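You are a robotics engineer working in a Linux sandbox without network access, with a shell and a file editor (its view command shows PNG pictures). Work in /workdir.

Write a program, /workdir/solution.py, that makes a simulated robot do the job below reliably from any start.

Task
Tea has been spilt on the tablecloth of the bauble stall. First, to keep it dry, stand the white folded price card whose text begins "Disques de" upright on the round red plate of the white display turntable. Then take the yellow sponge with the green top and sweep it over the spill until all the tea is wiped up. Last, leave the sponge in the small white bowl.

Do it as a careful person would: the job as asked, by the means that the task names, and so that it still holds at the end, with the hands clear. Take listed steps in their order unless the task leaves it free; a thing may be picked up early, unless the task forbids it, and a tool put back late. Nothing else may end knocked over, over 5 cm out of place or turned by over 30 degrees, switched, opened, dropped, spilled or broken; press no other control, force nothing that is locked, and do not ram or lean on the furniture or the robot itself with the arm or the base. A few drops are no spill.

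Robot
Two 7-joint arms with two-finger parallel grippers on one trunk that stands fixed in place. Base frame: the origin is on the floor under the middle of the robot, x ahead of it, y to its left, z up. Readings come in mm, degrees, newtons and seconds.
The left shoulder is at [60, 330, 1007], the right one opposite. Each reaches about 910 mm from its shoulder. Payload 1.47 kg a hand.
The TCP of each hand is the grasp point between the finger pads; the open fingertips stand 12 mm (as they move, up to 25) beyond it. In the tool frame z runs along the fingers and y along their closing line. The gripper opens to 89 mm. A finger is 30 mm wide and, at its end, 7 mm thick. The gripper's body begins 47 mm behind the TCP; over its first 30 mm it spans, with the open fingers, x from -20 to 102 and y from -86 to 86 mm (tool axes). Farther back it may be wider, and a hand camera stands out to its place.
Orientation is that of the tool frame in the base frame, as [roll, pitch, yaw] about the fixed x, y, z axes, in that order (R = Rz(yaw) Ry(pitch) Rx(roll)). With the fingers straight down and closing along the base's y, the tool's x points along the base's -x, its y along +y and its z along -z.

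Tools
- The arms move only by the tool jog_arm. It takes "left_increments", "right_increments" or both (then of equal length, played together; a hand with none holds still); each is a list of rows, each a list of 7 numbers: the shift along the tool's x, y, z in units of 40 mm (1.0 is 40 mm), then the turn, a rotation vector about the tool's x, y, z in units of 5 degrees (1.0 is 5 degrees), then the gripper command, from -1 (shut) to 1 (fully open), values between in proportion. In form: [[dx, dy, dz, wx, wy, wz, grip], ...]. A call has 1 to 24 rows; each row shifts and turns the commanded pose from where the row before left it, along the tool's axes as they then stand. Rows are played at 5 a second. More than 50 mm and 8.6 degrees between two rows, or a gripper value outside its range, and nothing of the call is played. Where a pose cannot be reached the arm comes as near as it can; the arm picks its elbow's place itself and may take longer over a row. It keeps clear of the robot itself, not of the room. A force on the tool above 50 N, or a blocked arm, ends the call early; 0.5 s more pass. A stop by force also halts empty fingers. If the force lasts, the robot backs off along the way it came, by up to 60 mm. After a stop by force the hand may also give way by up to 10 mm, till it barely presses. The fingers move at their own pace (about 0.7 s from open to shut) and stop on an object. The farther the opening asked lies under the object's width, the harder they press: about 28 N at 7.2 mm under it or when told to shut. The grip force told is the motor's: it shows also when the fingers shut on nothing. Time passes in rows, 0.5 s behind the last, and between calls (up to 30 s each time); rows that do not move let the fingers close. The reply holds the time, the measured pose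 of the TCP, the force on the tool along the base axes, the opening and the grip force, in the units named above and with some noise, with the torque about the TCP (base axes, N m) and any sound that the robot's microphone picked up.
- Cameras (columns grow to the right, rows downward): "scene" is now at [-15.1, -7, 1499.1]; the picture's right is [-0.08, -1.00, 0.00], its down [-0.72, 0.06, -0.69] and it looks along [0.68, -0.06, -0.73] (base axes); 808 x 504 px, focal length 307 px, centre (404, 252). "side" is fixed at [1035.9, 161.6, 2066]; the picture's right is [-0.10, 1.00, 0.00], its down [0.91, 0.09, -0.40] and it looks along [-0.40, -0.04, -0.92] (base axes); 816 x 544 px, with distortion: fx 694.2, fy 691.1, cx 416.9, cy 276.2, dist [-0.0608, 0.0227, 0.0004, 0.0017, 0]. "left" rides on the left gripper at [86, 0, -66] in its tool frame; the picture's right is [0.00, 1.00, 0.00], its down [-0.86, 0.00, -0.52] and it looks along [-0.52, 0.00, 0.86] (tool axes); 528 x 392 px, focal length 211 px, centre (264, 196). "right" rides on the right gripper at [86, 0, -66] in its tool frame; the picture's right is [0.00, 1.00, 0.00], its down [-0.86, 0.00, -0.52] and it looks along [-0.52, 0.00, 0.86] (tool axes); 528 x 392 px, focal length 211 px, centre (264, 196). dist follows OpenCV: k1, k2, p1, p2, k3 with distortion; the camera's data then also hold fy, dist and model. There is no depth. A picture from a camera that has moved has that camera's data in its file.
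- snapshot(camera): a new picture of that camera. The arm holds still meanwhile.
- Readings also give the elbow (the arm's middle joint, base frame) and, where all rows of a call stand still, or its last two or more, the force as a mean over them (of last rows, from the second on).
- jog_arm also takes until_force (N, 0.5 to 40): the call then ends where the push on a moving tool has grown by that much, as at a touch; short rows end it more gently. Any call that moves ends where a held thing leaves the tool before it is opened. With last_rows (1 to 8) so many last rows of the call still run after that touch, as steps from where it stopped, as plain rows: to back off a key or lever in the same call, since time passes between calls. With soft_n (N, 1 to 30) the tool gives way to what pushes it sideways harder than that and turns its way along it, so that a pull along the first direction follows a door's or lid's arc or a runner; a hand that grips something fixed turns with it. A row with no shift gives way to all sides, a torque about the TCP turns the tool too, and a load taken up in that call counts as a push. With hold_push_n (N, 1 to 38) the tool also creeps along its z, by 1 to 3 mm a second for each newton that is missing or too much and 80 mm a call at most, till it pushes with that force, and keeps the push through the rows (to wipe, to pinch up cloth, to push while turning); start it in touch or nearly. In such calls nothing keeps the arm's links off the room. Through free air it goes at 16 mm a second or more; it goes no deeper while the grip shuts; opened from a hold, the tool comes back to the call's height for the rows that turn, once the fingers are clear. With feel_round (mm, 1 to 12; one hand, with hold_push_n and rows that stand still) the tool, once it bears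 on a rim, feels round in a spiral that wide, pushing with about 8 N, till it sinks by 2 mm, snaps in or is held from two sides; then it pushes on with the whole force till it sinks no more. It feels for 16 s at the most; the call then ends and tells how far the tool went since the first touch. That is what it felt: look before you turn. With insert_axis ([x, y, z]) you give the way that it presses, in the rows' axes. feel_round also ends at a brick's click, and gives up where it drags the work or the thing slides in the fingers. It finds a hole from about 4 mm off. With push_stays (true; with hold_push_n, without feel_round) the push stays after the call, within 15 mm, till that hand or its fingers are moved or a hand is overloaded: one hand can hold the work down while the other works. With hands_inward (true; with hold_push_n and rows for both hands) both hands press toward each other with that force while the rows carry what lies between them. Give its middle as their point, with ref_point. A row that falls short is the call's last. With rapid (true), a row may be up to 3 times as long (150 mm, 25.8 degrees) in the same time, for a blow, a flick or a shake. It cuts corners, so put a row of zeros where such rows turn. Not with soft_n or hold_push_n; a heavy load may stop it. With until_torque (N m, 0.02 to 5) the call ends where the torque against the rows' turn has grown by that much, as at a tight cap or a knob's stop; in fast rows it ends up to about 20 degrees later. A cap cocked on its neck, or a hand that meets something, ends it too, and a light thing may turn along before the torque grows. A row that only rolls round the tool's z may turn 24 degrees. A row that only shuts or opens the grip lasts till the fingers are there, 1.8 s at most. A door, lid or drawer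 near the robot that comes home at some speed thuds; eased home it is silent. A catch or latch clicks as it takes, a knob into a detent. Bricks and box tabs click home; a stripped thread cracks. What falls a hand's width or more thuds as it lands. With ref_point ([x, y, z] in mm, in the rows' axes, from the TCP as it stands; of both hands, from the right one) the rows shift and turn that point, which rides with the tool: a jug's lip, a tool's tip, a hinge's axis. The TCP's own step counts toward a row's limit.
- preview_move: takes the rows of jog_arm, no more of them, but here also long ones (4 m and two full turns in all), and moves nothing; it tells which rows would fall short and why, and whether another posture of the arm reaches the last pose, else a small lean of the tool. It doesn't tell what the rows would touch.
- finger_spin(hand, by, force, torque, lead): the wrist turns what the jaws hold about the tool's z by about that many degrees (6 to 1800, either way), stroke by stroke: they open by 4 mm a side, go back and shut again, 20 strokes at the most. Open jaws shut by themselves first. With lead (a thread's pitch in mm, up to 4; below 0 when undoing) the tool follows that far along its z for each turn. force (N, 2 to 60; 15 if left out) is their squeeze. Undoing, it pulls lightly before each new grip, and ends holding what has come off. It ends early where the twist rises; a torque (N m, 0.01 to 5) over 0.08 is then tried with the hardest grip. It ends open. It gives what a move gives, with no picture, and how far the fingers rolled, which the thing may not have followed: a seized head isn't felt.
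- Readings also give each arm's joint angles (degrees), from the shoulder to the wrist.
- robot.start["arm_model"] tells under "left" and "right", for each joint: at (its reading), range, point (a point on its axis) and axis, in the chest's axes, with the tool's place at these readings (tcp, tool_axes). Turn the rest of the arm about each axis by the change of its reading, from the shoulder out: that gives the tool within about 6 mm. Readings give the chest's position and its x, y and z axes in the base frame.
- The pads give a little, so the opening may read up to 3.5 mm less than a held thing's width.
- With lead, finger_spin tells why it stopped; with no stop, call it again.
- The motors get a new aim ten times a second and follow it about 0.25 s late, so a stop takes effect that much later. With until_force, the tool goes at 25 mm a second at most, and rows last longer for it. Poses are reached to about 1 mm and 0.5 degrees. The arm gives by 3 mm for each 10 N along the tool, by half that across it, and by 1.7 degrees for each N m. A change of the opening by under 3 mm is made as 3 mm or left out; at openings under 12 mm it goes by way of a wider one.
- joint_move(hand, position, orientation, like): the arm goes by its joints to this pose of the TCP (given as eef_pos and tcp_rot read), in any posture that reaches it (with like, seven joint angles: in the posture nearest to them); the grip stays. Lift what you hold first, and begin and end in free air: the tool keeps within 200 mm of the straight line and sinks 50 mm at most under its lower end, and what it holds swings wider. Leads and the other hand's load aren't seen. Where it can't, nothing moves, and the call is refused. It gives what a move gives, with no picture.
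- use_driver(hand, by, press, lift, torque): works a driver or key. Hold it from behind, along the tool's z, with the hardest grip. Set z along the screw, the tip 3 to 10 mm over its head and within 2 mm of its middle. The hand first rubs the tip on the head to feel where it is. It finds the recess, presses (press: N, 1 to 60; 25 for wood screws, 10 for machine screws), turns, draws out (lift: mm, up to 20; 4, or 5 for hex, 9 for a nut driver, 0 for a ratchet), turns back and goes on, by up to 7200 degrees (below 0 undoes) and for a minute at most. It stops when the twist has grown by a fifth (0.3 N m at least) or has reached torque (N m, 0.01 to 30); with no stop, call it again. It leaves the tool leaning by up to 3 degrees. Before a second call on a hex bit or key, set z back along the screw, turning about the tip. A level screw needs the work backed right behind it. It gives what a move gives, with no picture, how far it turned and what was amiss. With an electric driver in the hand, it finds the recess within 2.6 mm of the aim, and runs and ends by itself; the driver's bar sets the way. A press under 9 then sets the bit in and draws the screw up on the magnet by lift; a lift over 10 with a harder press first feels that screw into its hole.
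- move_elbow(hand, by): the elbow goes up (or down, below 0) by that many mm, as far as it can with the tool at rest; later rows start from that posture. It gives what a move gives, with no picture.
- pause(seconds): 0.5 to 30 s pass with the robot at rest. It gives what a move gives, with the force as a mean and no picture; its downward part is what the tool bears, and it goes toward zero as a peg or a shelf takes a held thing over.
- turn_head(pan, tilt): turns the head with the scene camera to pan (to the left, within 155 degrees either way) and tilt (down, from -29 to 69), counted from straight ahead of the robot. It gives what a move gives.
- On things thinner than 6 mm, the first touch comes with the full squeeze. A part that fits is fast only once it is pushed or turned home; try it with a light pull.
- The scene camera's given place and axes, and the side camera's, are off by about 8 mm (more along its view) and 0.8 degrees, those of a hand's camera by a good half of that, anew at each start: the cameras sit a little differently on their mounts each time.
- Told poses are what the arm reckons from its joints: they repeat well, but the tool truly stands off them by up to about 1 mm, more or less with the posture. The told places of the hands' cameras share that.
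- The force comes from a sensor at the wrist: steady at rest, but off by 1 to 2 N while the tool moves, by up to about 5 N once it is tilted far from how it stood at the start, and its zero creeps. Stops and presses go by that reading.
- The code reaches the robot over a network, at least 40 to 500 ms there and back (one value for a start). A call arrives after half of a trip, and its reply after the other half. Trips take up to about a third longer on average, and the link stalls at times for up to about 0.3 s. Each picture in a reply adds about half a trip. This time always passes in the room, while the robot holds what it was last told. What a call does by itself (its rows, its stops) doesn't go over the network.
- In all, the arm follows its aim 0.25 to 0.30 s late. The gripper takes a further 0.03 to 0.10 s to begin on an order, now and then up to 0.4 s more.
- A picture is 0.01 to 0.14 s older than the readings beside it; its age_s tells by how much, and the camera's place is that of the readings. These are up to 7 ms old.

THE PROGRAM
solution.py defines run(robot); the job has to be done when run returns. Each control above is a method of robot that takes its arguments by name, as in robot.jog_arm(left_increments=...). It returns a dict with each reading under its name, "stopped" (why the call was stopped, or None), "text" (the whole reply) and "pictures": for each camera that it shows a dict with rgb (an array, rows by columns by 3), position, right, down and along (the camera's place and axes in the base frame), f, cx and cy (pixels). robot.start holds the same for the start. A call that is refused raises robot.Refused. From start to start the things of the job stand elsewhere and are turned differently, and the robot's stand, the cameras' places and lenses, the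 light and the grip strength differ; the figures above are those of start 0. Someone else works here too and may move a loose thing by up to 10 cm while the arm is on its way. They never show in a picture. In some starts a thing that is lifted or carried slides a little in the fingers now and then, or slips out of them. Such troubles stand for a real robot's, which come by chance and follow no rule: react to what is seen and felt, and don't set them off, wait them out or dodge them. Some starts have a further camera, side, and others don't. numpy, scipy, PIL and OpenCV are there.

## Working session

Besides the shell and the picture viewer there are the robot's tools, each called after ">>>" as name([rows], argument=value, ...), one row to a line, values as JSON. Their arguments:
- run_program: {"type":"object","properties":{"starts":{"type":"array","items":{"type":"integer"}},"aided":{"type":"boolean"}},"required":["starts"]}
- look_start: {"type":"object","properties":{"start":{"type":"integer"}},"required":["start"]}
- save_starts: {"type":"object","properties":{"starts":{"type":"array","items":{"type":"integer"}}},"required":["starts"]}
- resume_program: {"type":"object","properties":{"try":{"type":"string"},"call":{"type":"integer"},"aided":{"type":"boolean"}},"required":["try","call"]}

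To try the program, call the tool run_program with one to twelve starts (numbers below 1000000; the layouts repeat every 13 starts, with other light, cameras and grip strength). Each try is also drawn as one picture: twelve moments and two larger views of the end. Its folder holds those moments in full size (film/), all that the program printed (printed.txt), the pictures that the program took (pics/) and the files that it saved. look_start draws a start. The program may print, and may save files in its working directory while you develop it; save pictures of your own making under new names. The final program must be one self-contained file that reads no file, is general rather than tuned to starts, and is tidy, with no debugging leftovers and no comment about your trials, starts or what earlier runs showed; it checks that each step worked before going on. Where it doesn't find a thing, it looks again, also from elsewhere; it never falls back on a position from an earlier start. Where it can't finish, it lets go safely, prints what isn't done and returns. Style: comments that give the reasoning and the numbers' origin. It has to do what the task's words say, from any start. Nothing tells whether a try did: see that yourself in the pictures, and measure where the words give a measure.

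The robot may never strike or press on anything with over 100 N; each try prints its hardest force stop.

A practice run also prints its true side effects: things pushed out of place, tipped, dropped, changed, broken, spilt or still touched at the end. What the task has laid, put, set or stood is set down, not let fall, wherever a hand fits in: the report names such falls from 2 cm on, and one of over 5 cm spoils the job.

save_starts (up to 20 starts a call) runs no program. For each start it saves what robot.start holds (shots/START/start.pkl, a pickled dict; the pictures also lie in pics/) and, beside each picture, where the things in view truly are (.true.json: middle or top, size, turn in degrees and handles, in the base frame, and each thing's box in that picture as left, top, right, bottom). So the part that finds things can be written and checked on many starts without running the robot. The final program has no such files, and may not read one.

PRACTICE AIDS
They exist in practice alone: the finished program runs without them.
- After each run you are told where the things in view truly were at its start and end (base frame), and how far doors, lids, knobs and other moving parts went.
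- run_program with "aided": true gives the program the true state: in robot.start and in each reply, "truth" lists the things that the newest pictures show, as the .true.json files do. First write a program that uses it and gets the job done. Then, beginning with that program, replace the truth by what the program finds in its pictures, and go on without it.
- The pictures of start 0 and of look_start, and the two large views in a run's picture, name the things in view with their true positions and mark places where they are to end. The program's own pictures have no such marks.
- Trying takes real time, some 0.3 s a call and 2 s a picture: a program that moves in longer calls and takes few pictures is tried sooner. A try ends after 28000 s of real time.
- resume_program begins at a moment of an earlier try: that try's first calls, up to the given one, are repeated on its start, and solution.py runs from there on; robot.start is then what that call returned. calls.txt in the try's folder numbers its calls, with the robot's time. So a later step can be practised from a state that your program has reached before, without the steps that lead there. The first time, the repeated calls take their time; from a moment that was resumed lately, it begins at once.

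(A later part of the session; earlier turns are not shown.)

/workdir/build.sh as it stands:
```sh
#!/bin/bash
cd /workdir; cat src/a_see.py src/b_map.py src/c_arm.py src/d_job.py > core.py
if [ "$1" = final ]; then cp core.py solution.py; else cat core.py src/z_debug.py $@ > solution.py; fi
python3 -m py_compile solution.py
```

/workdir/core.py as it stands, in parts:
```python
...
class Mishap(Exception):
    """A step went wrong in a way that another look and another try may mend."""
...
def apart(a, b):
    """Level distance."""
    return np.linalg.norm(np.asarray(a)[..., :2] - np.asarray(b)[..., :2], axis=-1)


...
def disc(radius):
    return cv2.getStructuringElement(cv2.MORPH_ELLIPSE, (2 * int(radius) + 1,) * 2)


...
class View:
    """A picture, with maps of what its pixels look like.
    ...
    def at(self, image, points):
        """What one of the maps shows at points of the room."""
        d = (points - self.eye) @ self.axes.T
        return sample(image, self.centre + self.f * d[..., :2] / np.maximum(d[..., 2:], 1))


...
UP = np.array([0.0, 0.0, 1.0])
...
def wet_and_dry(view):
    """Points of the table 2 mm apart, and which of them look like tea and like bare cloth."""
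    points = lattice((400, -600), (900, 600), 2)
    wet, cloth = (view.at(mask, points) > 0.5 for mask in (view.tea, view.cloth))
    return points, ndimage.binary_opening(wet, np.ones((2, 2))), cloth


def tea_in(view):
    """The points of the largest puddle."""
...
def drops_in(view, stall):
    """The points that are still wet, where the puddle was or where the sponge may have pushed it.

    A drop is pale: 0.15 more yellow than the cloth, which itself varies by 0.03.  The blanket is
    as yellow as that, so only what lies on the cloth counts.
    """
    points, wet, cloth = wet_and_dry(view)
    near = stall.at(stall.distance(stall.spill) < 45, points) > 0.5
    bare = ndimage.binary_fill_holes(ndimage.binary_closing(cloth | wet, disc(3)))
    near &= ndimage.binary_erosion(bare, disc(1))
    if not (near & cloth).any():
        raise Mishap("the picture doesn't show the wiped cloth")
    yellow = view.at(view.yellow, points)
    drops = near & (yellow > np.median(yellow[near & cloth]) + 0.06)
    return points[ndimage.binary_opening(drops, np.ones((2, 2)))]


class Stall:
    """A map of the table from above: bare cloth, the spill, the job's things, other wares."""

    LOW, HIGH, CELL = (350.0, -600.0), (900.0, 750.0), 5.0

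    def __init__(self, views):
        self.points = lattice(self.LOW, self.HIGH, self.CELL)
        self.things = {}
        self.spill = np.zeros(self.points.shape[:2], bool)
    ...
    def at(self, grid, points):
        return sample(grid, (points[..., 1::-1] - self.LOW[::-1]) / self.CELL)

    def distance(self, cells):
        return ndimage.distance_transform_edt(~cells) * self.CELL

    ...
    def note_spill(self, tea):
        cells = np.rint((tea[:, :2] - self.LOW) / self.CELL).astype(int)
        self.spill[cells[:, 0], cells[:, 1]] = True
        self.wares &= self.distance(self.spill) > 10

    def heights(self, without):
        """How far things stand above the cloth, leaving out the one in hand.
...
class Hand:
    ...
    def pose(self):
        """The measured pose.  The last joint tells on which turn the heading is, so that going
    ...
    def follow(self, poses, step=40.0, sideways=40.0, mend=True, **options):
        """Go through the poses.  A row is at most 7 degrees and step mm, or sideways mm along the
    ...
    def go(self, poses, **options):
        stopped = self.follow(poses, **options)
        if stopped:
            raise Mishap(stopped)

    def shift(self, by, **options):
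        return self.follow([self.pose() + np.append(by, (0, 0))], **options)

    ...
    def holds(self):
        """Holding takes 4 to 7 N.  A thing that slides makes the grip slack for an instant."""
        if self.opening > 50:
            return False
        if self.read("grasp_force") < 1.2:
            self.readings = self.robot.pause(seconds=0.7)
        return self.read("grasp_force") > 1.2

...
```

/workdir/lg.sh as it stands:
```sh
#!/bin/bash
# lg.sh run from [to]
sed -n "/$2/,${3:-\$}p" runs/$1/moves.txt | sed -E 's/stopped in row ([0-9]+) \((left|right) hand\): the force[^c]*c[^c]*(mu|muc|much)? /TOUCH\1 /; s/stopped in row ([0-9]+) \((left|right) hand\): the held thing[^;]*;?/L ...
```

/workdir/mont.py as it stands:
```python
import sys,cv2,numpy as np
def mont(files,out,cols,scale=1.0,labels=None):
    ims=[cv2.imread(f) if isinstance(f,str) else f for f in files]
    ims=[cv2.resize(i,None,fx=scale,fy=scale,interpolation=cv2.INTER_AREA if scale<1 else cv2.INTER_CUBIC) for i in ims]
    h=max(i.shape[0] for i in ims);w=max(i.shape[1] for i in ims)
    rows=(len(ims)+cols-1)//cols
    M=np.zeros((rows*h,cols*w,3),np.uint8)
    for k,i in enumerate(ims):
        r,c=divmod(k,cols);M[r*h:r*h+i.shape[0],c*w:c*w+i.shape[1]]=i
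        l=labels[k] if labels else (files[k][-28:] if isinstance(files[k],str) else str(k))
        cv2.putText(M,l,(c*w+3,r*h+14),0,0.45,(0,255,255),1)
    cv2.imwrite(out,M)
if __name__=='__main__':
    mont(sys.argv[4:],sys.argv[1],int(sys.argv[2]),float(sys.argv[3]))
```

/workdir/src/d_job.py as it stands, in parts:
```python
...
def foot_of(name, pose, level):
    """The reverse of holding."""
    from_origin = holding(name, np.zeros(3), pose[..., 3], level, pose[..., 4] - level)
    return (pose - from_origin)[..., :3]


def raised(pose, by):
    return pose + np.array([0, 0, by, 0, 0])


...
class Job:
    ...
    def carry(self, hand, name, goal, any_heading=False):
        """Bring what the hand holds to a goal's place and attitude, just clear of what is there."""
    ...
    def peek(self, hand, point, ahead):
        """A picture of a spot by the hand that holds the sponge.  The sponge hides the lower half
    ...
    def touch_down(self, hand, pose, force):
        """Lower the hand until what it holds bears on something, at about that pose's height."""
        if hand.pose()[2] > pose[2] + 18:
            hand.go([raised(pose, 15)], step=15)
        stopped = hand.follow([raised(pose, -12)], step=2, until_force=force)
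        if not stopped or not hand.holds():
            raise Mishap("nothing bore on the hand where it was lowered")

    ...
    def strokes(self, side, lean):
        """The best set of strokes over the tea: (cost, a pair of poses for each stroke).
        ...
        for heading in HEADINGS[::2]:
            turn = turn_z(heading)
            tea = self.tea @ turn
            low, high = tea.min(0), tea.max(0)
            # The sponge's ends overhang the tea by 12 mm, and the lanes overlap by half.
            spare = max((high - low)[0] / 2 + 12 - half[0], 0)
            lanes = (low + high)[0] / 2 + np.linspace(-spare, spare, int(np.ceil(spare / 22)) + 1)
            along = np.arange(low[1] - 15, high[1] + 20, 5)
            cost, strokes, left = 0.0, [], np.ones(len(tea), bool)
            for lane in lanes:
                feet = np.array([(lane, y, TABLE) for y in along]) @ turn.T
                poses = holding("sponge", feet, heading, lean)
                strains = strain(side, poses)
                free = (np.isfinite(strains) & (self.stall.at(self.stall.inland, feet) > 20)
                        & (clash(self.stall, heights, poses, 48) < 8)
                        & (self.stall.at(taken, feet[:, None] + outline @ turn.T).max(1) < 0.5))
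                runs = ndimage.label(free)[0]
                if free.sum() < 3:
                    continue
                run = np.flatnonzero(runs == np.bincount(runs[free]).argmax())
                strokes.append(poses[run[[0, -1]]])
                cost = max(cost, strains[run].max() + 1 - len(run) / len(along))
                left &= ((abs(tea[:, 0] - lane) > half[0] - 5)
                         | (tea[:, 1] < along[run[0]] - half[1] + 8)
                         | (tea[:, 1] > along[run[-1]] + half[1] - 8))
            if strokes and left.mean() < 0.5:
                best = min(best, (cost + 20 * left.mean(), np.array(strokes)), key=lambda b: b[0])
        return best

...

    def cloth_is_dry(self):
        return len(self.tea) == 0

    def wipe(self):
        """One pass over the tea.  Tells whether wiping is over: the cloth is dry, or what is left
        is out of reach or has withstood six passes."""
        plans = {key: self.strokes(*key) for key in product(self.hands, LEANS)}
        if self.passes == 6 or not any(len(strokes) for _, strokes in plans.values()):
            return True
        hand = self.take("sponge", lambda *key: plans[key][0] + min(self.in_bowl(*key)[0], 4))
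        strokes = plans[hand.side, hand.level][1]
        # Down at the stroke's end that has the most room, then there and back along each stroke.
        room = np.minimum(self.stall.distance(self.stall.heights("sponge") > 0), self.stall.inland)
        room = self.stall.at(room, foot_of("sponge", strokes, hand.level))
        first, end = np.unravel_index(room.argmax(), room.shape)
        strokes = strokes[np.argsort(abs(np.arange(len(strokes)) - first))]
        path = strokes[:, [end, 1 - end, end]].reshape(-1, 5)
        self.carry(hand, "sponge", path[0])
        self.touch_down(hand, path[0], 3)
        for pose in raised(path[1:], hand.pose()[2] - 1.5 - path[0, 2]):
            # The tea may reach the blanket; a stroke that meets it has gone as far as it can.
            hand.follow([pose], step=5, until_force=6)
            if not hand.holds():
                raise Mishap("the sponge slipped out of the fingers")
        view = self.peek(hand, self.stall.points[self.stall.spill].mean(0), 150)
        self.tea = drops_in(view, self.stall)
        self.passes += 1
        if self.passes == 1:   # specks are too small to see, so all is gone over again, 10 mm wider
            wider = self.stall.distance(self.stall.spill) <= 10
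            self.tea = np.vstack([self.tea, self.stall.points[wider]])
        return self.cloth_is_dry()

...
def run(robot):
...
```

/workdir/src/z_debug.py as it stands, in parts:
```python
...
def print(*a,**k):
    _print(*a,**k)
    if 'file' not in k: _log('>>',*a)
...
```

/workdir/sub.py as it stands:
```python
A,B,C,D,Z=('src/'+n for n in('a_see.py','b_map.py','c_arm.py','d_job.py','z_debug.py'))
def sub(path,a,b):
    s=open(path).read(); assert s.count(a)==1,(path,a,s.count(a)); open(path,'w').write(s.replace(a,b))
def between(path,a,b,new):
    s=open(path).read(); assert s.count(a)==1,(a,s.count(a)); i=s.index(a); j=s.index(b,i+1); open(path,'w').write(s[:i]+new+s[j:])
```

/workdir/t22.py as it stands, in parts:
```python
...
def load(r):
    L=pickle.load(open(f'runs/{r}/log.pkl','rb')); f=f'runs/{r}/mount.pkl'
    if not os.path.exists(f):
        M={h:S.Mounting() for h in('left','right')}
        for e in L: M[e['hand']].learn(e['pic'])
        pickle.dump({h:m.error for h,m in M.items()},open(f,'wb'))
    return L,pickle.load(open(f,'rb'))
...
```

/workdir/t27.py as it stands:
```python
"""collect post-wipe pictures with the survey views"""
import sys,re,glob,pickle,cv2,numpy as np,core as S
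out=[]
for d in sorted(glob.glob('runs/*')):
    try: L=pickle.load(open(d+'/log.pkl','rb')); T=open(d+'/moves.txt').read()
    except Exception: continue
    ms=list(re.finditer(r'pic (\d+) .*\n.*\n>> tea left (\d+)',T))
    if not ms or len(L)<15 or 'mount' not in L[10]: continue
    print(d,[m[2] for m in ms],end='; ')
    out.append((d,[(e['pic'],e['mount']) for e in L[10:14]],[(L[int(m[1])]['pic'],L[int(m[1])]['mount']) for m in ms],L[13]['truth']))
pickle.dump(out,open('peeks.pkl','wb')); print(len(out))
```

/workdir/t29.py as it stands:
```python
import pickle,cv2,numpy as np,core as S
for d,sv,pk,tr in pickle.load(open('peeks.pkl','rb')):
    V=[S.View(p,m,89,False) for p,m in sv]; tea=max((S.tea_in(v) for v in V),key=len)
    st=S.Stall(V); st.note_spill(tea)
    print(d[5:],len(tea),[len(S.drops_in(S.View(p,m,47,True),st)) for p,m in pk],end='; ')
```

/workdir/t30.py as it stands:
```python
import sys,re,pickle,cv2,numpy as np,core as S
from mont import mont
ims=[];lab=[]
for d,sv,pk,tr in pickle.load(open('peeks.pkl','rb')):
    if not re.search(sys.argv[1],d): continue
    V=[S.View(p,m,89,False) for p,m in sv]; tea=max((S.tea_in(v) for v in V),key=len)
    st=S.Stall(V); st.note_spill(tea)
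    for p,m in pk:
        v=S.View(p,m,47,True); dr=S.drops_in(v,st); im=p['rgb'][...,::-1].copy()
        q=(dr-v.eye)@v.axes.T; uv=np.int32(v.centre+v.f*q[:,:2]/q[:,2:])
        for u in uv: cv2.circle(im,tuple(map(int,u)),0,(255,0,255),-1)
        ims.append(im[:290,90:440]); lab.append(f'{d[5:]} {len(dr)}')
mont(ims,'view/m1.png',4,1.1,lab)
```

>>> run_program(starts=[52,53,54,55,56,57], aided=true)

```text
start 52: the program ran to its end; ended at 299 s after 144 calls; force stops 0; side effects: none; picture: runs/035_start52/film.png
truly, at the start (base frame, mm): christmas disc price card middle [600.0, -243.0, 787.0], turned -159.0 degrees; turntable top [621.0, 458.0, 796.0], turned -103.0 degrees; sponge middle [730.0, 152.0, 766.0]; weighing bowl middle [565.0, 11.0, 774.0], turned -149.0 degrees; bauble middle [741.0, -97.0, 814.0], turned -27.0 degrees; acrylic disc middle [644.0, -337.0, 751.0], turned -52.0 degrees; bauble cap middle [757.0, -65.0, 823.0], turned -27.0 degrees; bauble middle [753.0, -273.0, 790.0], turned -33.0 degrees; acrylic disc middle [567.0, -403.0, 751.0], turned -60.0 degrees; bauble middle [770.0, -203.0, 787.0], turned -32.0 degrees; bauble cap middle [773.0, -243.0, 797.0], turned -33.0 degrees; bauble cap middle [788.0, -173.0, 794.0], turned -32.0 degrees; turntable plate middle [621.0, 458.0, 792.0], turned to 0.0 degrees (shut 0.0, open 360.0); turntable switch middle [543.0, 483.0, 767.0], slid to 0.0 (shut 0.0, open 14.0); display turntable middle [621.0, 458.0, 768.0], turned -103.0 degrees; bauble cap middle [776.0, -323.0, 795.0], turned -36.0 degrees
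truly, at the end (base frame, mm): christmas disc price card middle [622.0, 458.0, 833.0], turned 100.0 degrees; turntable top [621.0, 458.0, 796.0], turned -103.0 degrees; sponge middle [577.0, 4.0, 799.0]; weighing bowl middle [565.0, 11.0, 774.0], turned -149.0 degrees; wooden peg middle [463.0, -463.0, 746.0], turned -90.0 degrees; turntable switch middle [543.0, 483.0, 767.0], slid to 0.0 (shut 0.0, open 14.0); eighteen euro price card middle [535.0, -598.0, 753.0], turned -86.0 degrees; bauble cap middle [643.0, -630.0, 830.0], turned -56.0 degrees; turntable plate middle [621.0, 458.0, 792.0], turned to 0.3 degrees (shut 0.0, open 360.0); bauble middle [629.0, -622.0, 797.0], turned -56.0 degrees; acrylic disc middle [600.0, -506.0, 751.0], turned -70.0 degrees; display turntable middle [621.0, 458.0, 768.0], turned -103.0 degrees; acrylic disc middle [567.0, -403.0, 751.0], turned -60.0 degrees; speckled card stand middle [639.0, -610.0, 761.0], turned -89.0 degrees; bauble cap middle [642.0, -745.0, 831.0], turned -64.0 degrees; bauble middle [630.0, -739.0, 797.0], turned -64.0 degrees
truly, parts that move: turntable plate turns from 0 (shut) to 360 (open) degrees: 0 at the start, 0 to 0.3 on the way, 0.3 at the end; turntable switch slides from 0 (shut) to 14 (open) mm: 0 at the start, 0 to 0 on the way, 0 at the end; cash box key turns from 0 (shut) to 90 (open) degrees: 0 at the start, 0 to 0 on the way, 0 at the end
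Not done: some tea is left.  The rest is done.

start 53: the program ran to its end; ended at 361 s after 145 calls; force stops 0; side effects: none; picture: runs/035_start53/film.png
truly, at the start (base frame, mm): christmas disc price card middle [516.0, -231.0, 787.0], turned -59.0 degrees; turntable top [638.0, 385.0, 796.0], turned 72.0 degrees; sponge middle [710.0, 200.0, 766.0]; weighing bowl middle [560.0, 200.0, 774.0], turned -90.0 degrees; turntable plate middle [638.0, 385.0, 792.0], turned to 0.0 degrees (shut 0.0, open 360.0); display turntable middle [638.0, 385.0, 768.0], turned 72.0 degrees; bauble middle [741.0, -46.0, 814.0], turned -27.0 degrees; bauble cap middle [757.0, -15.0, 823.0], turned -27.0 degrees; turntable switch middle [713.0, 353.0, 767.0], slid to 0.0 (shut 0.0, open 14.0)
truly, at the end (base frame, mm): christmas disc price card middle [633.0, 384.0, 833.0], turned -80.0 degrees; turntable top [638.0, 385.0, 796.0], turned 72.0 degrees; sponge middle [573.0, 198.0, 799.0]; weighing bowl middle [561.0, 200.0, 774.0], turned -92.0 degrees; eighteen euro price card middle [535.0, -548.0, 753.0], turned -86.0 degrees; wooden peg middle [463.0, -413.0, 746.0], turned -90.0 degrees; bauble cap middle [643.0, -579.0, 830.0], turned -56.0 degrees; bauble middle [629.0, -572.0, 797.0], turned -56.0 degrees; acrylic disc middle [600.0, -456.0, 751.0], turned -70.0 degrees; speckled card stand middle [639.0, -560.0, 761.0], turned -89.0 degrees; bauble middle [630.0, -688.0, 797.0], turned -64.0 degrees; turntable plate middle [638.0, 385.0, 792.0], turned to 0.3 degrees (shut 0.0, open 360.0); acrylic disc middle [567.0, -353.0, 751.0], turned -60.0 degrees; display turntable middle [638.0, 385.0, 768.0], turned 72.0 degrees; dotted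 card stand middle [636.0, -682.0, 761.0], turned -95.0 degrees; wooden peg middle [471.0, -817.0, 769.0], turned -90.0 degrees
truly, parts that move: turntable plate turns from 0 (shut) to 360 (open) degrees: 0 at the start, 0 to 0.3 on the way, 0.3 at the end; turntable switch slides from 0 (shut) to 14 (open) mm: 0 at the start, 0 to 0 on the way, 0 at the end
Looking again: stopped in row 12 (left hand): the held thing left the tool; the commanded pose is now the meas
Done.

start 54: the program ran to its end; ended at 294 s after 122 calls; force stops 0; side effects: none; picture: runs/035_start54/film.png
truly, at the start (base frame, mm): christmas disc price card middle [461.0, -222.0, 787.0], turned -93.0 degrees; turntable top [514.0, 434.0, 796.0], turned -45.0 degrees; sponge middle [468.0, 103.0, 766.0]; weighing bowl middle [608.0, 152.0, 774.0], turned -112.0 degrees; bauble middle [691.0, -97.0, 814.0], turned -27.0 degrees; bauble cap middle [707.0, -65.0, 823.0], turned -27.0 degrees; turntable switch middle [452.0, 381.0, 767.0], slid to 0.0 (shut 0.0, open 14.0); turntable plate middle [514.0, 434.0, 792.0], turned to 0.0 degrees (shut 0.0, open 360.0); bauble middle [699.0, 20.0, 786.0], turned -25.0 degrees; bauble middle [720.0, -203.0, 787.0], turned -32.0 degrees; bauble cap middle [738.0, -173.0, 794.0], turned -32.0 degrees; bauble cap middle [723.0, -243.0, 797.0], turned -33.0 degrees; display turntable middle [514.0, 434.0, 768.0], turned -45.0 degrees; acrylic disc middle [594.0, -337.0, 751.0], turned -52.0 degrees; bauble middle [703.0, -273.0, 790.0], turned -33.0 degrees; bauble cap middle [714.0, 51.0, 795.0], turned -25.0 degrees
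truly, at the end (base frame, mm): christmas disc price card middle [515.0, 435.0, 833.0], turned -60.0 degrees; turntable top [514.0, 434.0, 796.0], turned -45.0 degrees; sponge middle [617.0, 160.0, 800.0]; weighing bowl middle [608.0, 152.0, 774.0], turned -112.0 degrees; turntable plate middle [514.0, 434.0, 792.0], turned to 0.1 degrees (shut 0.0, open 360.0); bauble cap middle [593.0, -630.0, 830.0], turned -56.0 degrees; wooden peg middle [413.0, -463.0, 746.0], turned -90.0 degrees; eighteen euro price card middle [485.0, -598.0, 753.0], turned -86.0 degrees; display turntable middle [514.0, 434.0, 768.0], turned -45.0 degrees; bauble middle [579.0, -622.0, 797.0], turned -56.0 degrees; turntable switch middle [452.0, 381.0, 767.0], slid to 0.0 (shut 0.0, open 14.0); acrylic disc middle [550.0, -506.0, 751.0], turned -70.0 degrees; acrylic disc middle [517.0, -403.0, 751.0], turned -60.0 degrees; speckled card stand middle [589.0, -610.0, 761.0], turned -89.0 degrees; bauble cap middle [592.0, -745.0, 831.0], turned -64.0 degrees; bauble cap middle [699.0, -581.0, 831.0], turned -60.0 degrees
truly, parts that move: turntable switch slides from 0 (shut) to 14 (open) mm: 0 at the start, 0 to 0 on the way, 0 at the end; turntable plate turns from 0 (shut) to 360 (open) degrees: 0 at the start, 0 to 0.1 on the way, 0.1 at the end
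Done.

start 55: the program ran to its end; ended at 305 s after 131 calls; force stops 0; side effects: none; picture: runs/035_start55/film.png
truly, at the start (base frame, mm): christmas disc price card middle [524.0, -343.0, 787.0], turned -47.0 degrees; turntable top [588.0, 273.0, 796.0], turned 117.0 degrees; sponge middle [615.0, -33.0, 766.0]; weighing bowl middle [655.0, 100.0, 774.0], turned -96.0 degrees; turntable plate middle [588.0, 273.0, 792.0], turned to 0.0 degrees (shut 0.0, open 360.0); display turntable middle [588.0, 273.0, 768.0], turned 117.0 degrees; bauble middle [741.0, -147.0, 814.0], turned -27.0 degrees; bauble cap middle [757.0, -115.0, 823.0], turned -27.0 degrees; turntable switch middle [664.0, 304.0, 767.0], slid to 0.0 (shut 0.0, open 14.0); acrylic disc middle [644.0, -387.0, 751.0], turned -52.0 degrees; acrylic disc middle [567.0, -453.0, 751.0], turned -60.0 degrees; bauble middle [749.0, -30.0, 786.0], turned -25.0 degrees; bauble middle [770.0, -253.0, 787.0], turned -32.0 degrees; bauble middle [753.0, -323.0, 790.0], turned -33.0 degrees; bauble cap middle [788.0, -223.0, 794.0], turned -32.0 degrees; bauble cap middle [773.0, -293.0, 797.0], turned -33.0 degrees
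truly, at the end (base frame, mm): christmas disc price card middle [588.0, 270.0, 833.0], turned -90.0 degrees; turntable top [588.0, 273.0, 796.0], turned 117.0 degrees; sponge middle [665.0, 108.0, 800.0]; weighing bowl middle [655.0, 100.0, 774.0], turned -96.0 degrees; wooden peg middle [463.0, -513.0, 746.0], turned -90.0 degrees; eighteen euro price card middle [535.0, -648.0, 753.0], turned -86.0 degrees; acrylic disc middle [567.0, -453.0, 751.0], turned -60.0 degrees; acrylic disc middle [600.0, -556.0, 751.0], turned -70.0 degrees; bauble cap middle [643.0, -680.0, 830.0], turned -56.0 degrees; bauble middle [629.0, -672.0, 797.0], turned -56.0 degrees; speckled card stand middle [639.0, -660.0, 761.0], turned -89.0 degrees; acrylic disc middle [669.0, -491.0, 751.0], turned -62.0 degrees; acrylic disc middle [644.0, -387.0, 751.0], turned -52.0 degrees; turntable plate middle [588.0, 273.0, 792.0], turned to -0.0 degrees (shut 0.0, open 360.0); bauble cap middle [642.0, -795.0, 831.0], turned -64.0 degrees; display turntable middle [588.0, 273.0, 768.0], turned 117.0 degrees
truly, parts that move: turntable plate turns from 0 (shut) to 360 (open) degrees: 0 at the start, -0.2 to 0 on the way, -0 at the end; turntable switch slides from 0 (shut) to 14 (open) mm: 0 at the start, 0 to 0 on the way, 0 at the end
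Done.

start 56: the program ran to its end; ended at 377 s after 185 calls; force stops 0; side effects: none; picture: runs/035_start56/film.png
truly, at the start (base frame, mm): christmas disc price card middle [522.0, -217.0, 787.0], turned 3.0 degrees; turntable top [612.0, 540.0, 796.0], turned 4.0 degrees; sponge middle [585.0, 44.0, 766.0]; weighing bowl middle [614.0, 200.0, 774.0], turned 169.0 degrees; turntable switch middle [611.0, 458.0, 767.0], slid to 0.0 (shut 0.0, open 14.0); turntable plate middle [612.0, 540.0, 792.0], turned to 0.0 degrees (shut 0.0, open 360.0); display turntable middle [612.0, 540.0, 768.0], turned 4.0 degrees; bauble cap middle [764.0, 101.0, 795.0], turned -25.0 degrees; bauble middle [749.0, 70.0, 786.0], turned -25.0 degrees
truly, at the end (base frame, mm): christmas disc price card middle [612.0, 538.0, 833.0], turned -61.0 degrees; turntable top [612.0, 540.0, 796.0], turned 4.0 degrees; sponge middle [623.0, 209.0, 801.0]; weighing bowl middle [613.0, 200.0, 774.0], turned 170.0 degrees; eighteen euro price card middle [535.0, -548.0, 753.0], turned -86.0 degrees; wooden peg middle [463.0, -413.0, 746.0], turned -90.0 degrees; bauble cap middle [643.0, -580.0, 830.0], turned -56.0 degrees; turntable plate middle [612.0, 540.0, 792.0], turned to 0.1 degrees (shut 0.0, open 360.0); bauble middle [629.0, -572.0, 797.0], turned -56.0 degrees; display turntable middle [612.0, 540.0, 768.0], turned 4.0 degrees; turntable switch middle [611.0, 458.0, 767.0], slid to 0.0 (shut 0.0, open 14.0); acrylic disc middle [600.0, -456.0, 751.0], turned -70.0 degrees; bauble cap middle [642.0, -695.0, 831.0], turned -64.0 degrees; speckled card stand middle [639.0, -560.0, 761.0], turned -89.0 degrees; bauble middle [630.0, -689.0, 797.0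], turned -64.0 degrees; acrylic disc middle [567.0, -353.0, 751.0], turned -60.0 degrees
truly, parts that move: turntable switch slides from 0 (shut) to 14 (open) mm: 0 at the start, 0 to 0 on the way, 0 at the end; turntable plate turns from 0 (shut) to 360 (open) degrees: 0 at the start, 0 to 0.1 on the way, 0.1 at the end; cash box key turns from 0 (shut) to 90 (open) degrees: 0 at the start, 0 to 0 on the way, 0 at the end; cash box lid turns from 0 (shut) to 105 (open) degrees: -0 at the start, -0 to -0 on the way, -0 at the end
Looking again: stopped in row 16 (left hand): the held thing left the tool; the commanded pose is now the meas
Looking again: stopped in row 16 (left hand): the held thing left the tool; the commanded pose is now the meas
Looking again: stopped in row 12 (left hand): the held thing left the tool; the commanded pose is now the meas
Done.

start 57: the program ran to its end; ended at 303 s after 143 calls; force stops 0; side effects: none; picture: runs/035_start57/film.png
truly, at the start (base frame, mm): christmas disc price card middle [617.0, -298.0, 787.0], turned -56.0 degrees; turntable top [561.0, 309.0, 796.0], turned 44.0 degrees; sponge middle [594.0, -43.0, 766.0]; weighing bowl middle [580.0, 106.0, 774.0], turned -8.0 degrees; turntable plate middle [561.0, 309.0, 792.0], turned to 0.0 degrees (shut 0.0, open 360.0); display turntable middle [561.0, 309.0, 768.0], turned 44.0 degrees; turntable switch middle [613.0, 245.0, 767.0], slid to 0.0 (shut 0.0, open 14.0); bauble cap middle [764.0, 1.0, 795.0], turned -25.0 degrees; bauble middle [749.0, -30.0, 786.0], turned -25.0 degrees; acrylic disc middle [567.0, -453.0, 751.0], turned -60.0 degrees; bauble middle [741.0, -147.0, 814.0], turned -27.0 degrees; acrylic disc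 middle [644.0, -387.0, 751.0], turned -52.0 degrees; bauble cap middle [757.0, -115.0, 823.0], turned -27.0 degrees; wooden peg middle [463.0, -513.0, 746.0], turned -90.0 degrees
truly, at the end (base frame, mm): christmas disc price card middle [561.0, 309.0, 833.0], turned -40.0 degrees; turntable top [561.0, 309.0, 796.0], turned 44.0 degrees; sponge middle [590.0, 114.0, 799.0]; weighing bowl middle [580.0, 106.0, 774.0], turned -8.0 degrees; wooden peg middle [463.0, -513.0, 746.0], turned -90.0 degrees; eighteen euro price card middle [535.0, -648.0, 753.0], turned -86.0 degrees; acrylic disc middle [567.0, -453.0, 751.0], turned -60.0 degrees; acrylic disc middle [600.0, -556.0, 751.0], turned -70.0 degrees; bauble cap middle [643.0, -680.0, 830.0], turned -56.0 degrees; bauble middle [629.0, -672.0, 797.0], turned -56.0 degrees; turntable plate middle [561.0, 309.0, 792.0], turned to -0.3 degrees (shut 0.0, open 360.0); display turntable middle [561.0, 309.0, 768.0], turned 44.0 degrees; speckled card stand middle [639.0, -660.0, 761.0], turned -89.0 degrees; acrylic disc middle [669.0, -491.0, 751.0], turned -62.0 degrees; acrylic disc middle [644.0, -387.0, 751.0], turned -52.0 degrees; bauble cap middle [749.0, -631.0, 831.0], turned -60.0 degrees
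truly, parts that move: turntable plate turns from 0 (shut) to 360 (open) degrees: 0 at the start, -0.3 to 0 on the way, -0.3 at the end; turntable switch slides from 0 (shut) to 14 (open) mm: 0 at the start, 0 to 0 on the way, 0 at the end
Looking again: stopped in row 8 (right hand): the held thing left the tool; the commanded pose is now the meas
Done.
```

```bash
cd /workdir && export OMP_NUM_THREADS=1 OPENBLAS_NUM_THREADS=1 && grep 'tea left' runs/035*/moves.txt | sed 's/runs.035_//; s/.moves.txt:>> tea left//' | tr '\n' ';'; echo; python3 t27.py >/dev/null; python3 t30.py '035_start5[23]'; ./lg.sh 035_start52 'plan sponge' '/Not done/' | grep -v 'fit\|mounting' | sed 's/ q .*\]  / /; s/ c\[.*//' | cut -c1-100 | head -50
```

```text
start52 458;start52 7;start52 7;start53 381;start53 0;start53 0;start54 420;start54 0;start54 0;start55 401;start55 0;start55 0;start56 404;start56 0;start56 0;start57 432;start57 0;start57 0;
   plan sponge left [747. 162. 788.  31.  20.] None
88 t173.2 l 13  [749,163,842] [179,-20,31] [0,0,0] 78.4 0.1 
89 snap left pic 24
90 t174.4 l 1  [747,161,833] [179,-20,30] [0,0,0] 78.4 0.1 
91 t176.8 l 8 {4} [746,161,787] [-180,-20,30] [0,0,0] 78.4 0.1 
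92 t178.6 l 3  [748,161,790] [-180,-20,30] [-0,0,3] 47.2 5.9
93 t180.2 l 1  [747,161,800] [-179,-19,30] [0,0,-0] 45.6 4.4
94 t184.4 l 17  [552,-192,802] [-179,-20,-60] [0,0,0] 45.6 4.4
95 t186.6 l 14 {3} [552,-191,792] [179,-20,-59] [0,0,1] 48.0 4.1 q [11,62,50,78,-54,42,12] TOUCH8
96 t190.0 l 14 {6} [612,-155,791] [179,-20,-59] [-1,-0,2] 47.2 5.5
97 t193.6 l 15 {6} [553,-188,790] [-179,-20,-60] [2,1,2] 47.2 5.1
98 t195.2 l 5 {6} [539,-172,791] [180,-19,-60] [1,-1,2] 47.2 5.7
99 t198.8 l 15 {6} [598,-137,790] [179,-20,-60] [-1,-0,2] 47.2 5.1
100 t202.2 l 14 {6} [545,-168,790] [-179,-20,-59] [2,1,2] 47.2 5.9
101 t203.8 l 5 {6} [527,-152,791] [-179,-19,-60] [1,-1,2] 47.2 5.7
102 t207.8 l 17 {6} [597,-111,790] [179,-20,-59] [-0,-0,2] 47.2 5.9
103 t211.6 l 16 {6} [532,-149,790] [-179,-19,-60] [2,1,3] 47.2 5.5
104 t212.6 l 1  [528,-150,800] [179,-20,-59] [0,0,-0] 46.8 4.7
105 t215.8 l 9  [629,0,869] [179,-38,-109] [0,0,-0] 46.4 4.2
106 snap left pic 25
>> tea left 458
   plan sponge left [748. 161. 788.  31.  20.] None
107 t218.4 l 1  [629,1,871] [179,-38,-109] [0,0,-0] 46.4 4.1
108 t221.0 l 9  [527,-185,801] [-179,-20,-80] [0,0,-0] 46.4 3.7
109 t223.2 l 14 {3} [527,-186,792] [-180,-20,-80] [0,0,2] 46.8 5.2 q [6,63,55,82,-51,43,-9] TOUCH8
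110 t227.2 l 17 {6} [609,-170,790] [179,-20,-80] [-1,-0,3] 47.2 5.3
111 t231.2 l 17 {6} [529,-184,790] [-179,-19,-79] [2,0,2] 47.2 5.4
112 t233.2 l 7 {6} [519,-157,791] [-179,-20,-80] [0,-1,2] 47.2 5.2
113 t237.6 l 19 {6} [607,-140,789] [179,-20,-79] [-2,0,3] 47.2 5.6
114 t241.8 l 18 {6} [523,-153,791] [-179,-19,-80] [2,0,2] 47.2 5.5
115 t243.6 l 6 {6} [514,-127,790] [179,-20,-80] [0,-1,3] 47.2 5.6
116 t248.0 l 19 {6} [601,-109,790] [179,-19,-80] [-1,0,3] 47.2 5.6
117 t252.2 l 18 {6} [519,-123,790] [-179,-20,-80] [2,0,3] 47.2 5.1
118 t253.2 l 1  [516,-124,801] [179,-19,-79] [0,0,-0] 46.4 4.4
119 t255.7 l 8  [629,2,869] [-179,-38,-110] [0,0,-0] 46.4 4.1
120 snap left pic 26
>> tea left 7
   plan sponge left [748. 161. 788.  31.  20.] None
121 t257.3 l 1  [630,2,870] [-179,-38,-110] [0,0,-0] 46.4 4.1
122 t259.6 l 7  [566,124,827] [179,-37,-89] [0,0,-0] 46.4 4.2
123 snap left pic 27
124 t260.7 l 1  [566,124,838] [-179,-37,-90] [0,0,-0] 46.4 4.4
125 t264.3 l 11  [595,-7,882] [-180,-57,-30] [0,0,-0] 46.4 3.9
126 t266.2 l 3  [586,-3,857] [179,-58,-29] [0,0,-0] 46.4 4.0
127 t270.6 l 23 {3} [576,2,828] [-179,-58,-30] [0,0,2] 46.8 4.5 q [31,36,3,131,6,-46,-4] TOUCH19
128 t272.0 l 3  [576,2,827] [-179,-58,-30] [0,0,0] 69.6 0.0 
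129 t273.4 l 3  [576,2,827] [-179,-58,-30] [0,0,0] 88.8 0.1 
130 t274.8 l 4  [539,23,853] [-179,-58,-30] [0,0,-0] 88.8 0.2 
131 t276.4 l 5  [540,24,1030] [179,-57,-29] [0,0,-0] 88.8 0.1 
132 t280.1 l 14  [409,531,1029] [179,0,20] [0,0,0] 88.8 0.0 
```

View /workdir/view/m1.png

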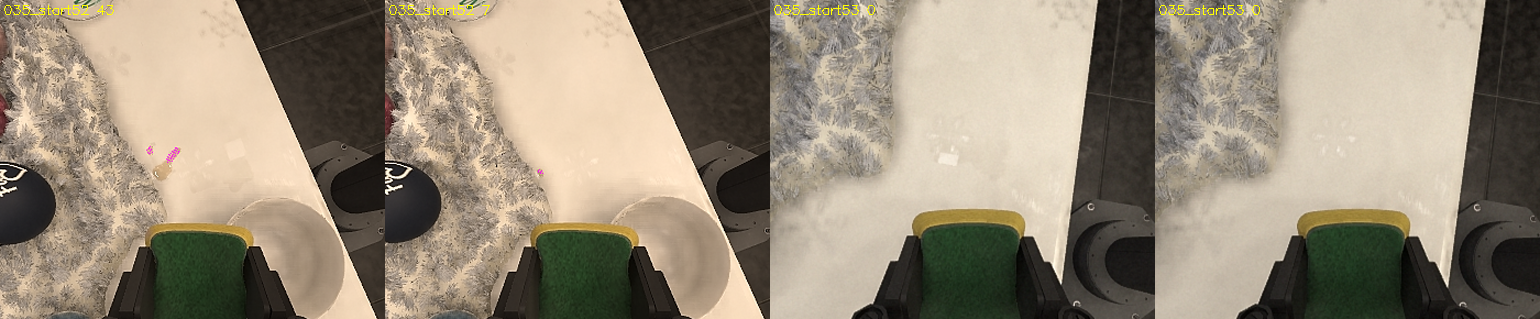

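```bash
cd /workdir && export OMP_NUM_THREADS=1 OPENBLAS_NUM_THREADS=1 && cat > t32.py <<'E'
import sys,re,pickle,cv2,numpy as np,core as S
from scipy import ndimage
out=[]
for d,sv,pk,tr in pickle.load(open('peeks.pkl','rb')):
    V=[S.View(p,m,89,False) for p,m in sv]; tea=max((S.tea_in(v) for v in V),key=len)
    st=S.Stall(V); st.note_spill(tea)
    for p,m in pk:
        v=S.View(p,m,47,True); P,wet,cloth=S.wet_and_dry(v)
        near=st.at(st.distance(st.spill)<45,P)>.5
        bare=ndimage.binary_erosion(ndimage.binary_fill_holes(ndimage.binary_closing(cloth|wet,S.disc(3))),S.disc(1))
        Y=v.at(v.yellow,P); G=Y-np.median(Y[near&cloth]); inw=st.at(st.distance(~st.wares),P); inl=st.at(st.inland,P)
        o=lambda m: ndimage.grey_opening(np.where(m&(inl>5),G,0),(2,2)).max()
        out.append(f"{d[5:8]}_{d[14:]} {o(near&~bare):.3f} {o(near&~bare&(inw<6)):.3f}")
print(' | '.join(out))
E
python3 t32.py
```

```text
022_20 0.060 0.042 | 022_22 0.066 0.056 | 030_29 0.079 0.050 | 030_30 0.053 0.036 | 030_31 0.075 0.063 | 030_32 0.057 0.027 | 030_33 0.062 0.043 | 030_34 0.064 0.059 | 031_35 0.047 0.043 | 031_37 0.070 0.063 | 031_38 0.059 0.020 | 031_39 0.051 0.038 | 031_40 0.053 0.046 | 031_41 0.063 0.021 | 031_49 0.060 0.031 | 033_37 0.072 0.061 | 033_38 0.062 0.036 | 033_41 0.064 0.020 | 034_35 0.044 0.038 | 034_35 0.051 0.039 | 034_39 0.046 0.032 | 034_39 0.042 0.036 | 034_41 0.062 0.010 | 034_41 0.068 0.016 | 035_52 0.164 0.164 | 035_52 0.045 0.041 | 035_53 0.051 0.039 | 035_53 0.057 0.051 | 035_54 0.072 0.040 | 035_54 0.075 0.044 | 035_55 0.062 0.034 | 035_55 0.063 0.036 | 035_56 0.058 0.050 | 035_56 0.068 0.048 | 035_57 0.068 0.057 | 035_57 0.074 0.050
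```

```bash
cd /workdir && export OMP_NUM_THREADS=1 OPENBLAS_NUM_THREADS=1 && python3 - <<'E'
from sub import *
between(B,'    A drop is pale: 0.15','class Stall:','''    A drop is pale: 0.15 more yellow than the cloth, which varies by 0.03.  The blanket is up to
    0.08 more yellow, so it takes more to be sure of a drop that isn't ringed by cloth.
    """
    points, wet, cloth = wet_and_dry(view)
    near = stall.at((stall.distance(stall.spill) < 45) & (stall.inland > 5), points) > 0.5
    if not (near & cloth).any():
        raise Mishap("the picture doesn't show the wiped cloth")
    ringed = ndimage.binary_fill_holes(ndimage.binary_closing(cloth | wet, disc(3)))
    least = np.where(ndimage.binary_erosion(ringed, disc(1)), 0.06, 0.11)
    yellow = view.at(view.yellow, points)
    drops = near & (yellow > np.median(yellow[near & cloth]) + least)
    return points[ndimage.binary_opening(drops, np.ones((2, 2)))]


''')
sub(D,'''            cost, strokes, left = 0.0, [], np.ones(len(tea), bool)
''','''            cost, strokes, left = 0.0, [], np.ones(len(tea))
''')
between(D,'                left &= ((abs(tea[:, 0] - lane)','                best = min(best','''                # Tea is taken for sure from 8 mm inside the swept area, and half at its edge.
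                inside = np.min([half[0] - abs(tea[:, 0] - lane),
                                 half[1] + tea[:, 1] - along[run[0]],
                                 half[1] - tea[:, 1] + along[run[-1]]], 0)
                left = np.clip(0.5 - inside / 16, 0, left)
            if strokes and left.mean() < 0.75:
''')
between(D,'''        # Down at the stroke's end that has''','        view = self.peek(hand, self.stall.points','''        self.sweep(hand, strokes)
''')
sub(D,'''    def cloth_is_dry(self):''','''    def sweep(self, hand, strokes):
        """Go along each stroke from both ends to 15 mm past its middle.  The sponge pushes a little
        tea ahead, which so stays in reach and gets neither under the blanket nor off the table."""
        room = np.minimum(self.stall.distance(self.stall.heights("sponge") > 0), self.stall.inland)
        roomier = self.stall.at(room, foot_of("sponge", strokes, hand.level)).sum(0).argmax()
        self.carry(hand, "sponge", strokes[0, roomier])
        height = np.inf
        for stroke, end in product(strokes, (roomier, 1 - roomier)):
            start, far = stroke[end], stroke[1 - end]
            hand.go([raised(start, 14)], step=15)
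            self.touch_down(hand, start, 3)
            height = min(height, hand.pose()[2] - 1.5)   # the lowest touch is the one on the cloth
            stop = start + min(0.5 + 15 / apart(start, far), 1) * (far - start)
            hand.follow([raised(stop, height - stop[2])], step=5, until_force=6)
            hand.shift(12 * UP, step=12)
            if not hand.holds():
                raise Mishap("the sponge slipped out of the fingers")

    def cloth_is_dry(self):''')
sub(D,'''        strokes = plans[hand.side, hand.level][1]
        self.sweep(hand, strokes)
''','''        self.sweep(hand, plans[hand.side, hand.level][1])
''')
E
cat > exp_wipe.py <<'E'

def _away(s):
    return True
_sc=Job.stand_card
Job.check_card=lambda s: True
E
./build.sh; python3 t29.py
```

```text
022_start20 1547 [0]; 022_start22 1647 [0]; 030_start29 1579 [0]; 030_start30 1664 [0]; 030_start31 1642 [0]; 030_start32 1537 [0]; 030_start33 1527 [0]; 030_start34 1543 [0]; 031_start35 1679 [0]; 031_start37 1706 [37]; 031_start38 1489 [21]; 031_start39 1608 [0]; 031_start40 1413 [0]; 031_start41 1651 [17]; 031_start49 1632 [0]; 033_start37 1734 [0]; 033_start38 1518 [0]; 033_start41 1646 [0]; 034_start35 1666 [27, 0]; 034_start39 1602 [156, 0]; 034_start41 1642 [18, 0]; 035_start52 1655 [90, 7]; 035_start53 1511 [0, 0]; 035_start54 1663 [0, 0]; 035_start55 1512 [23, 0]; 035_start56 1613 [0, 0]; 035_start57 1696 [11, 0]; 
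```

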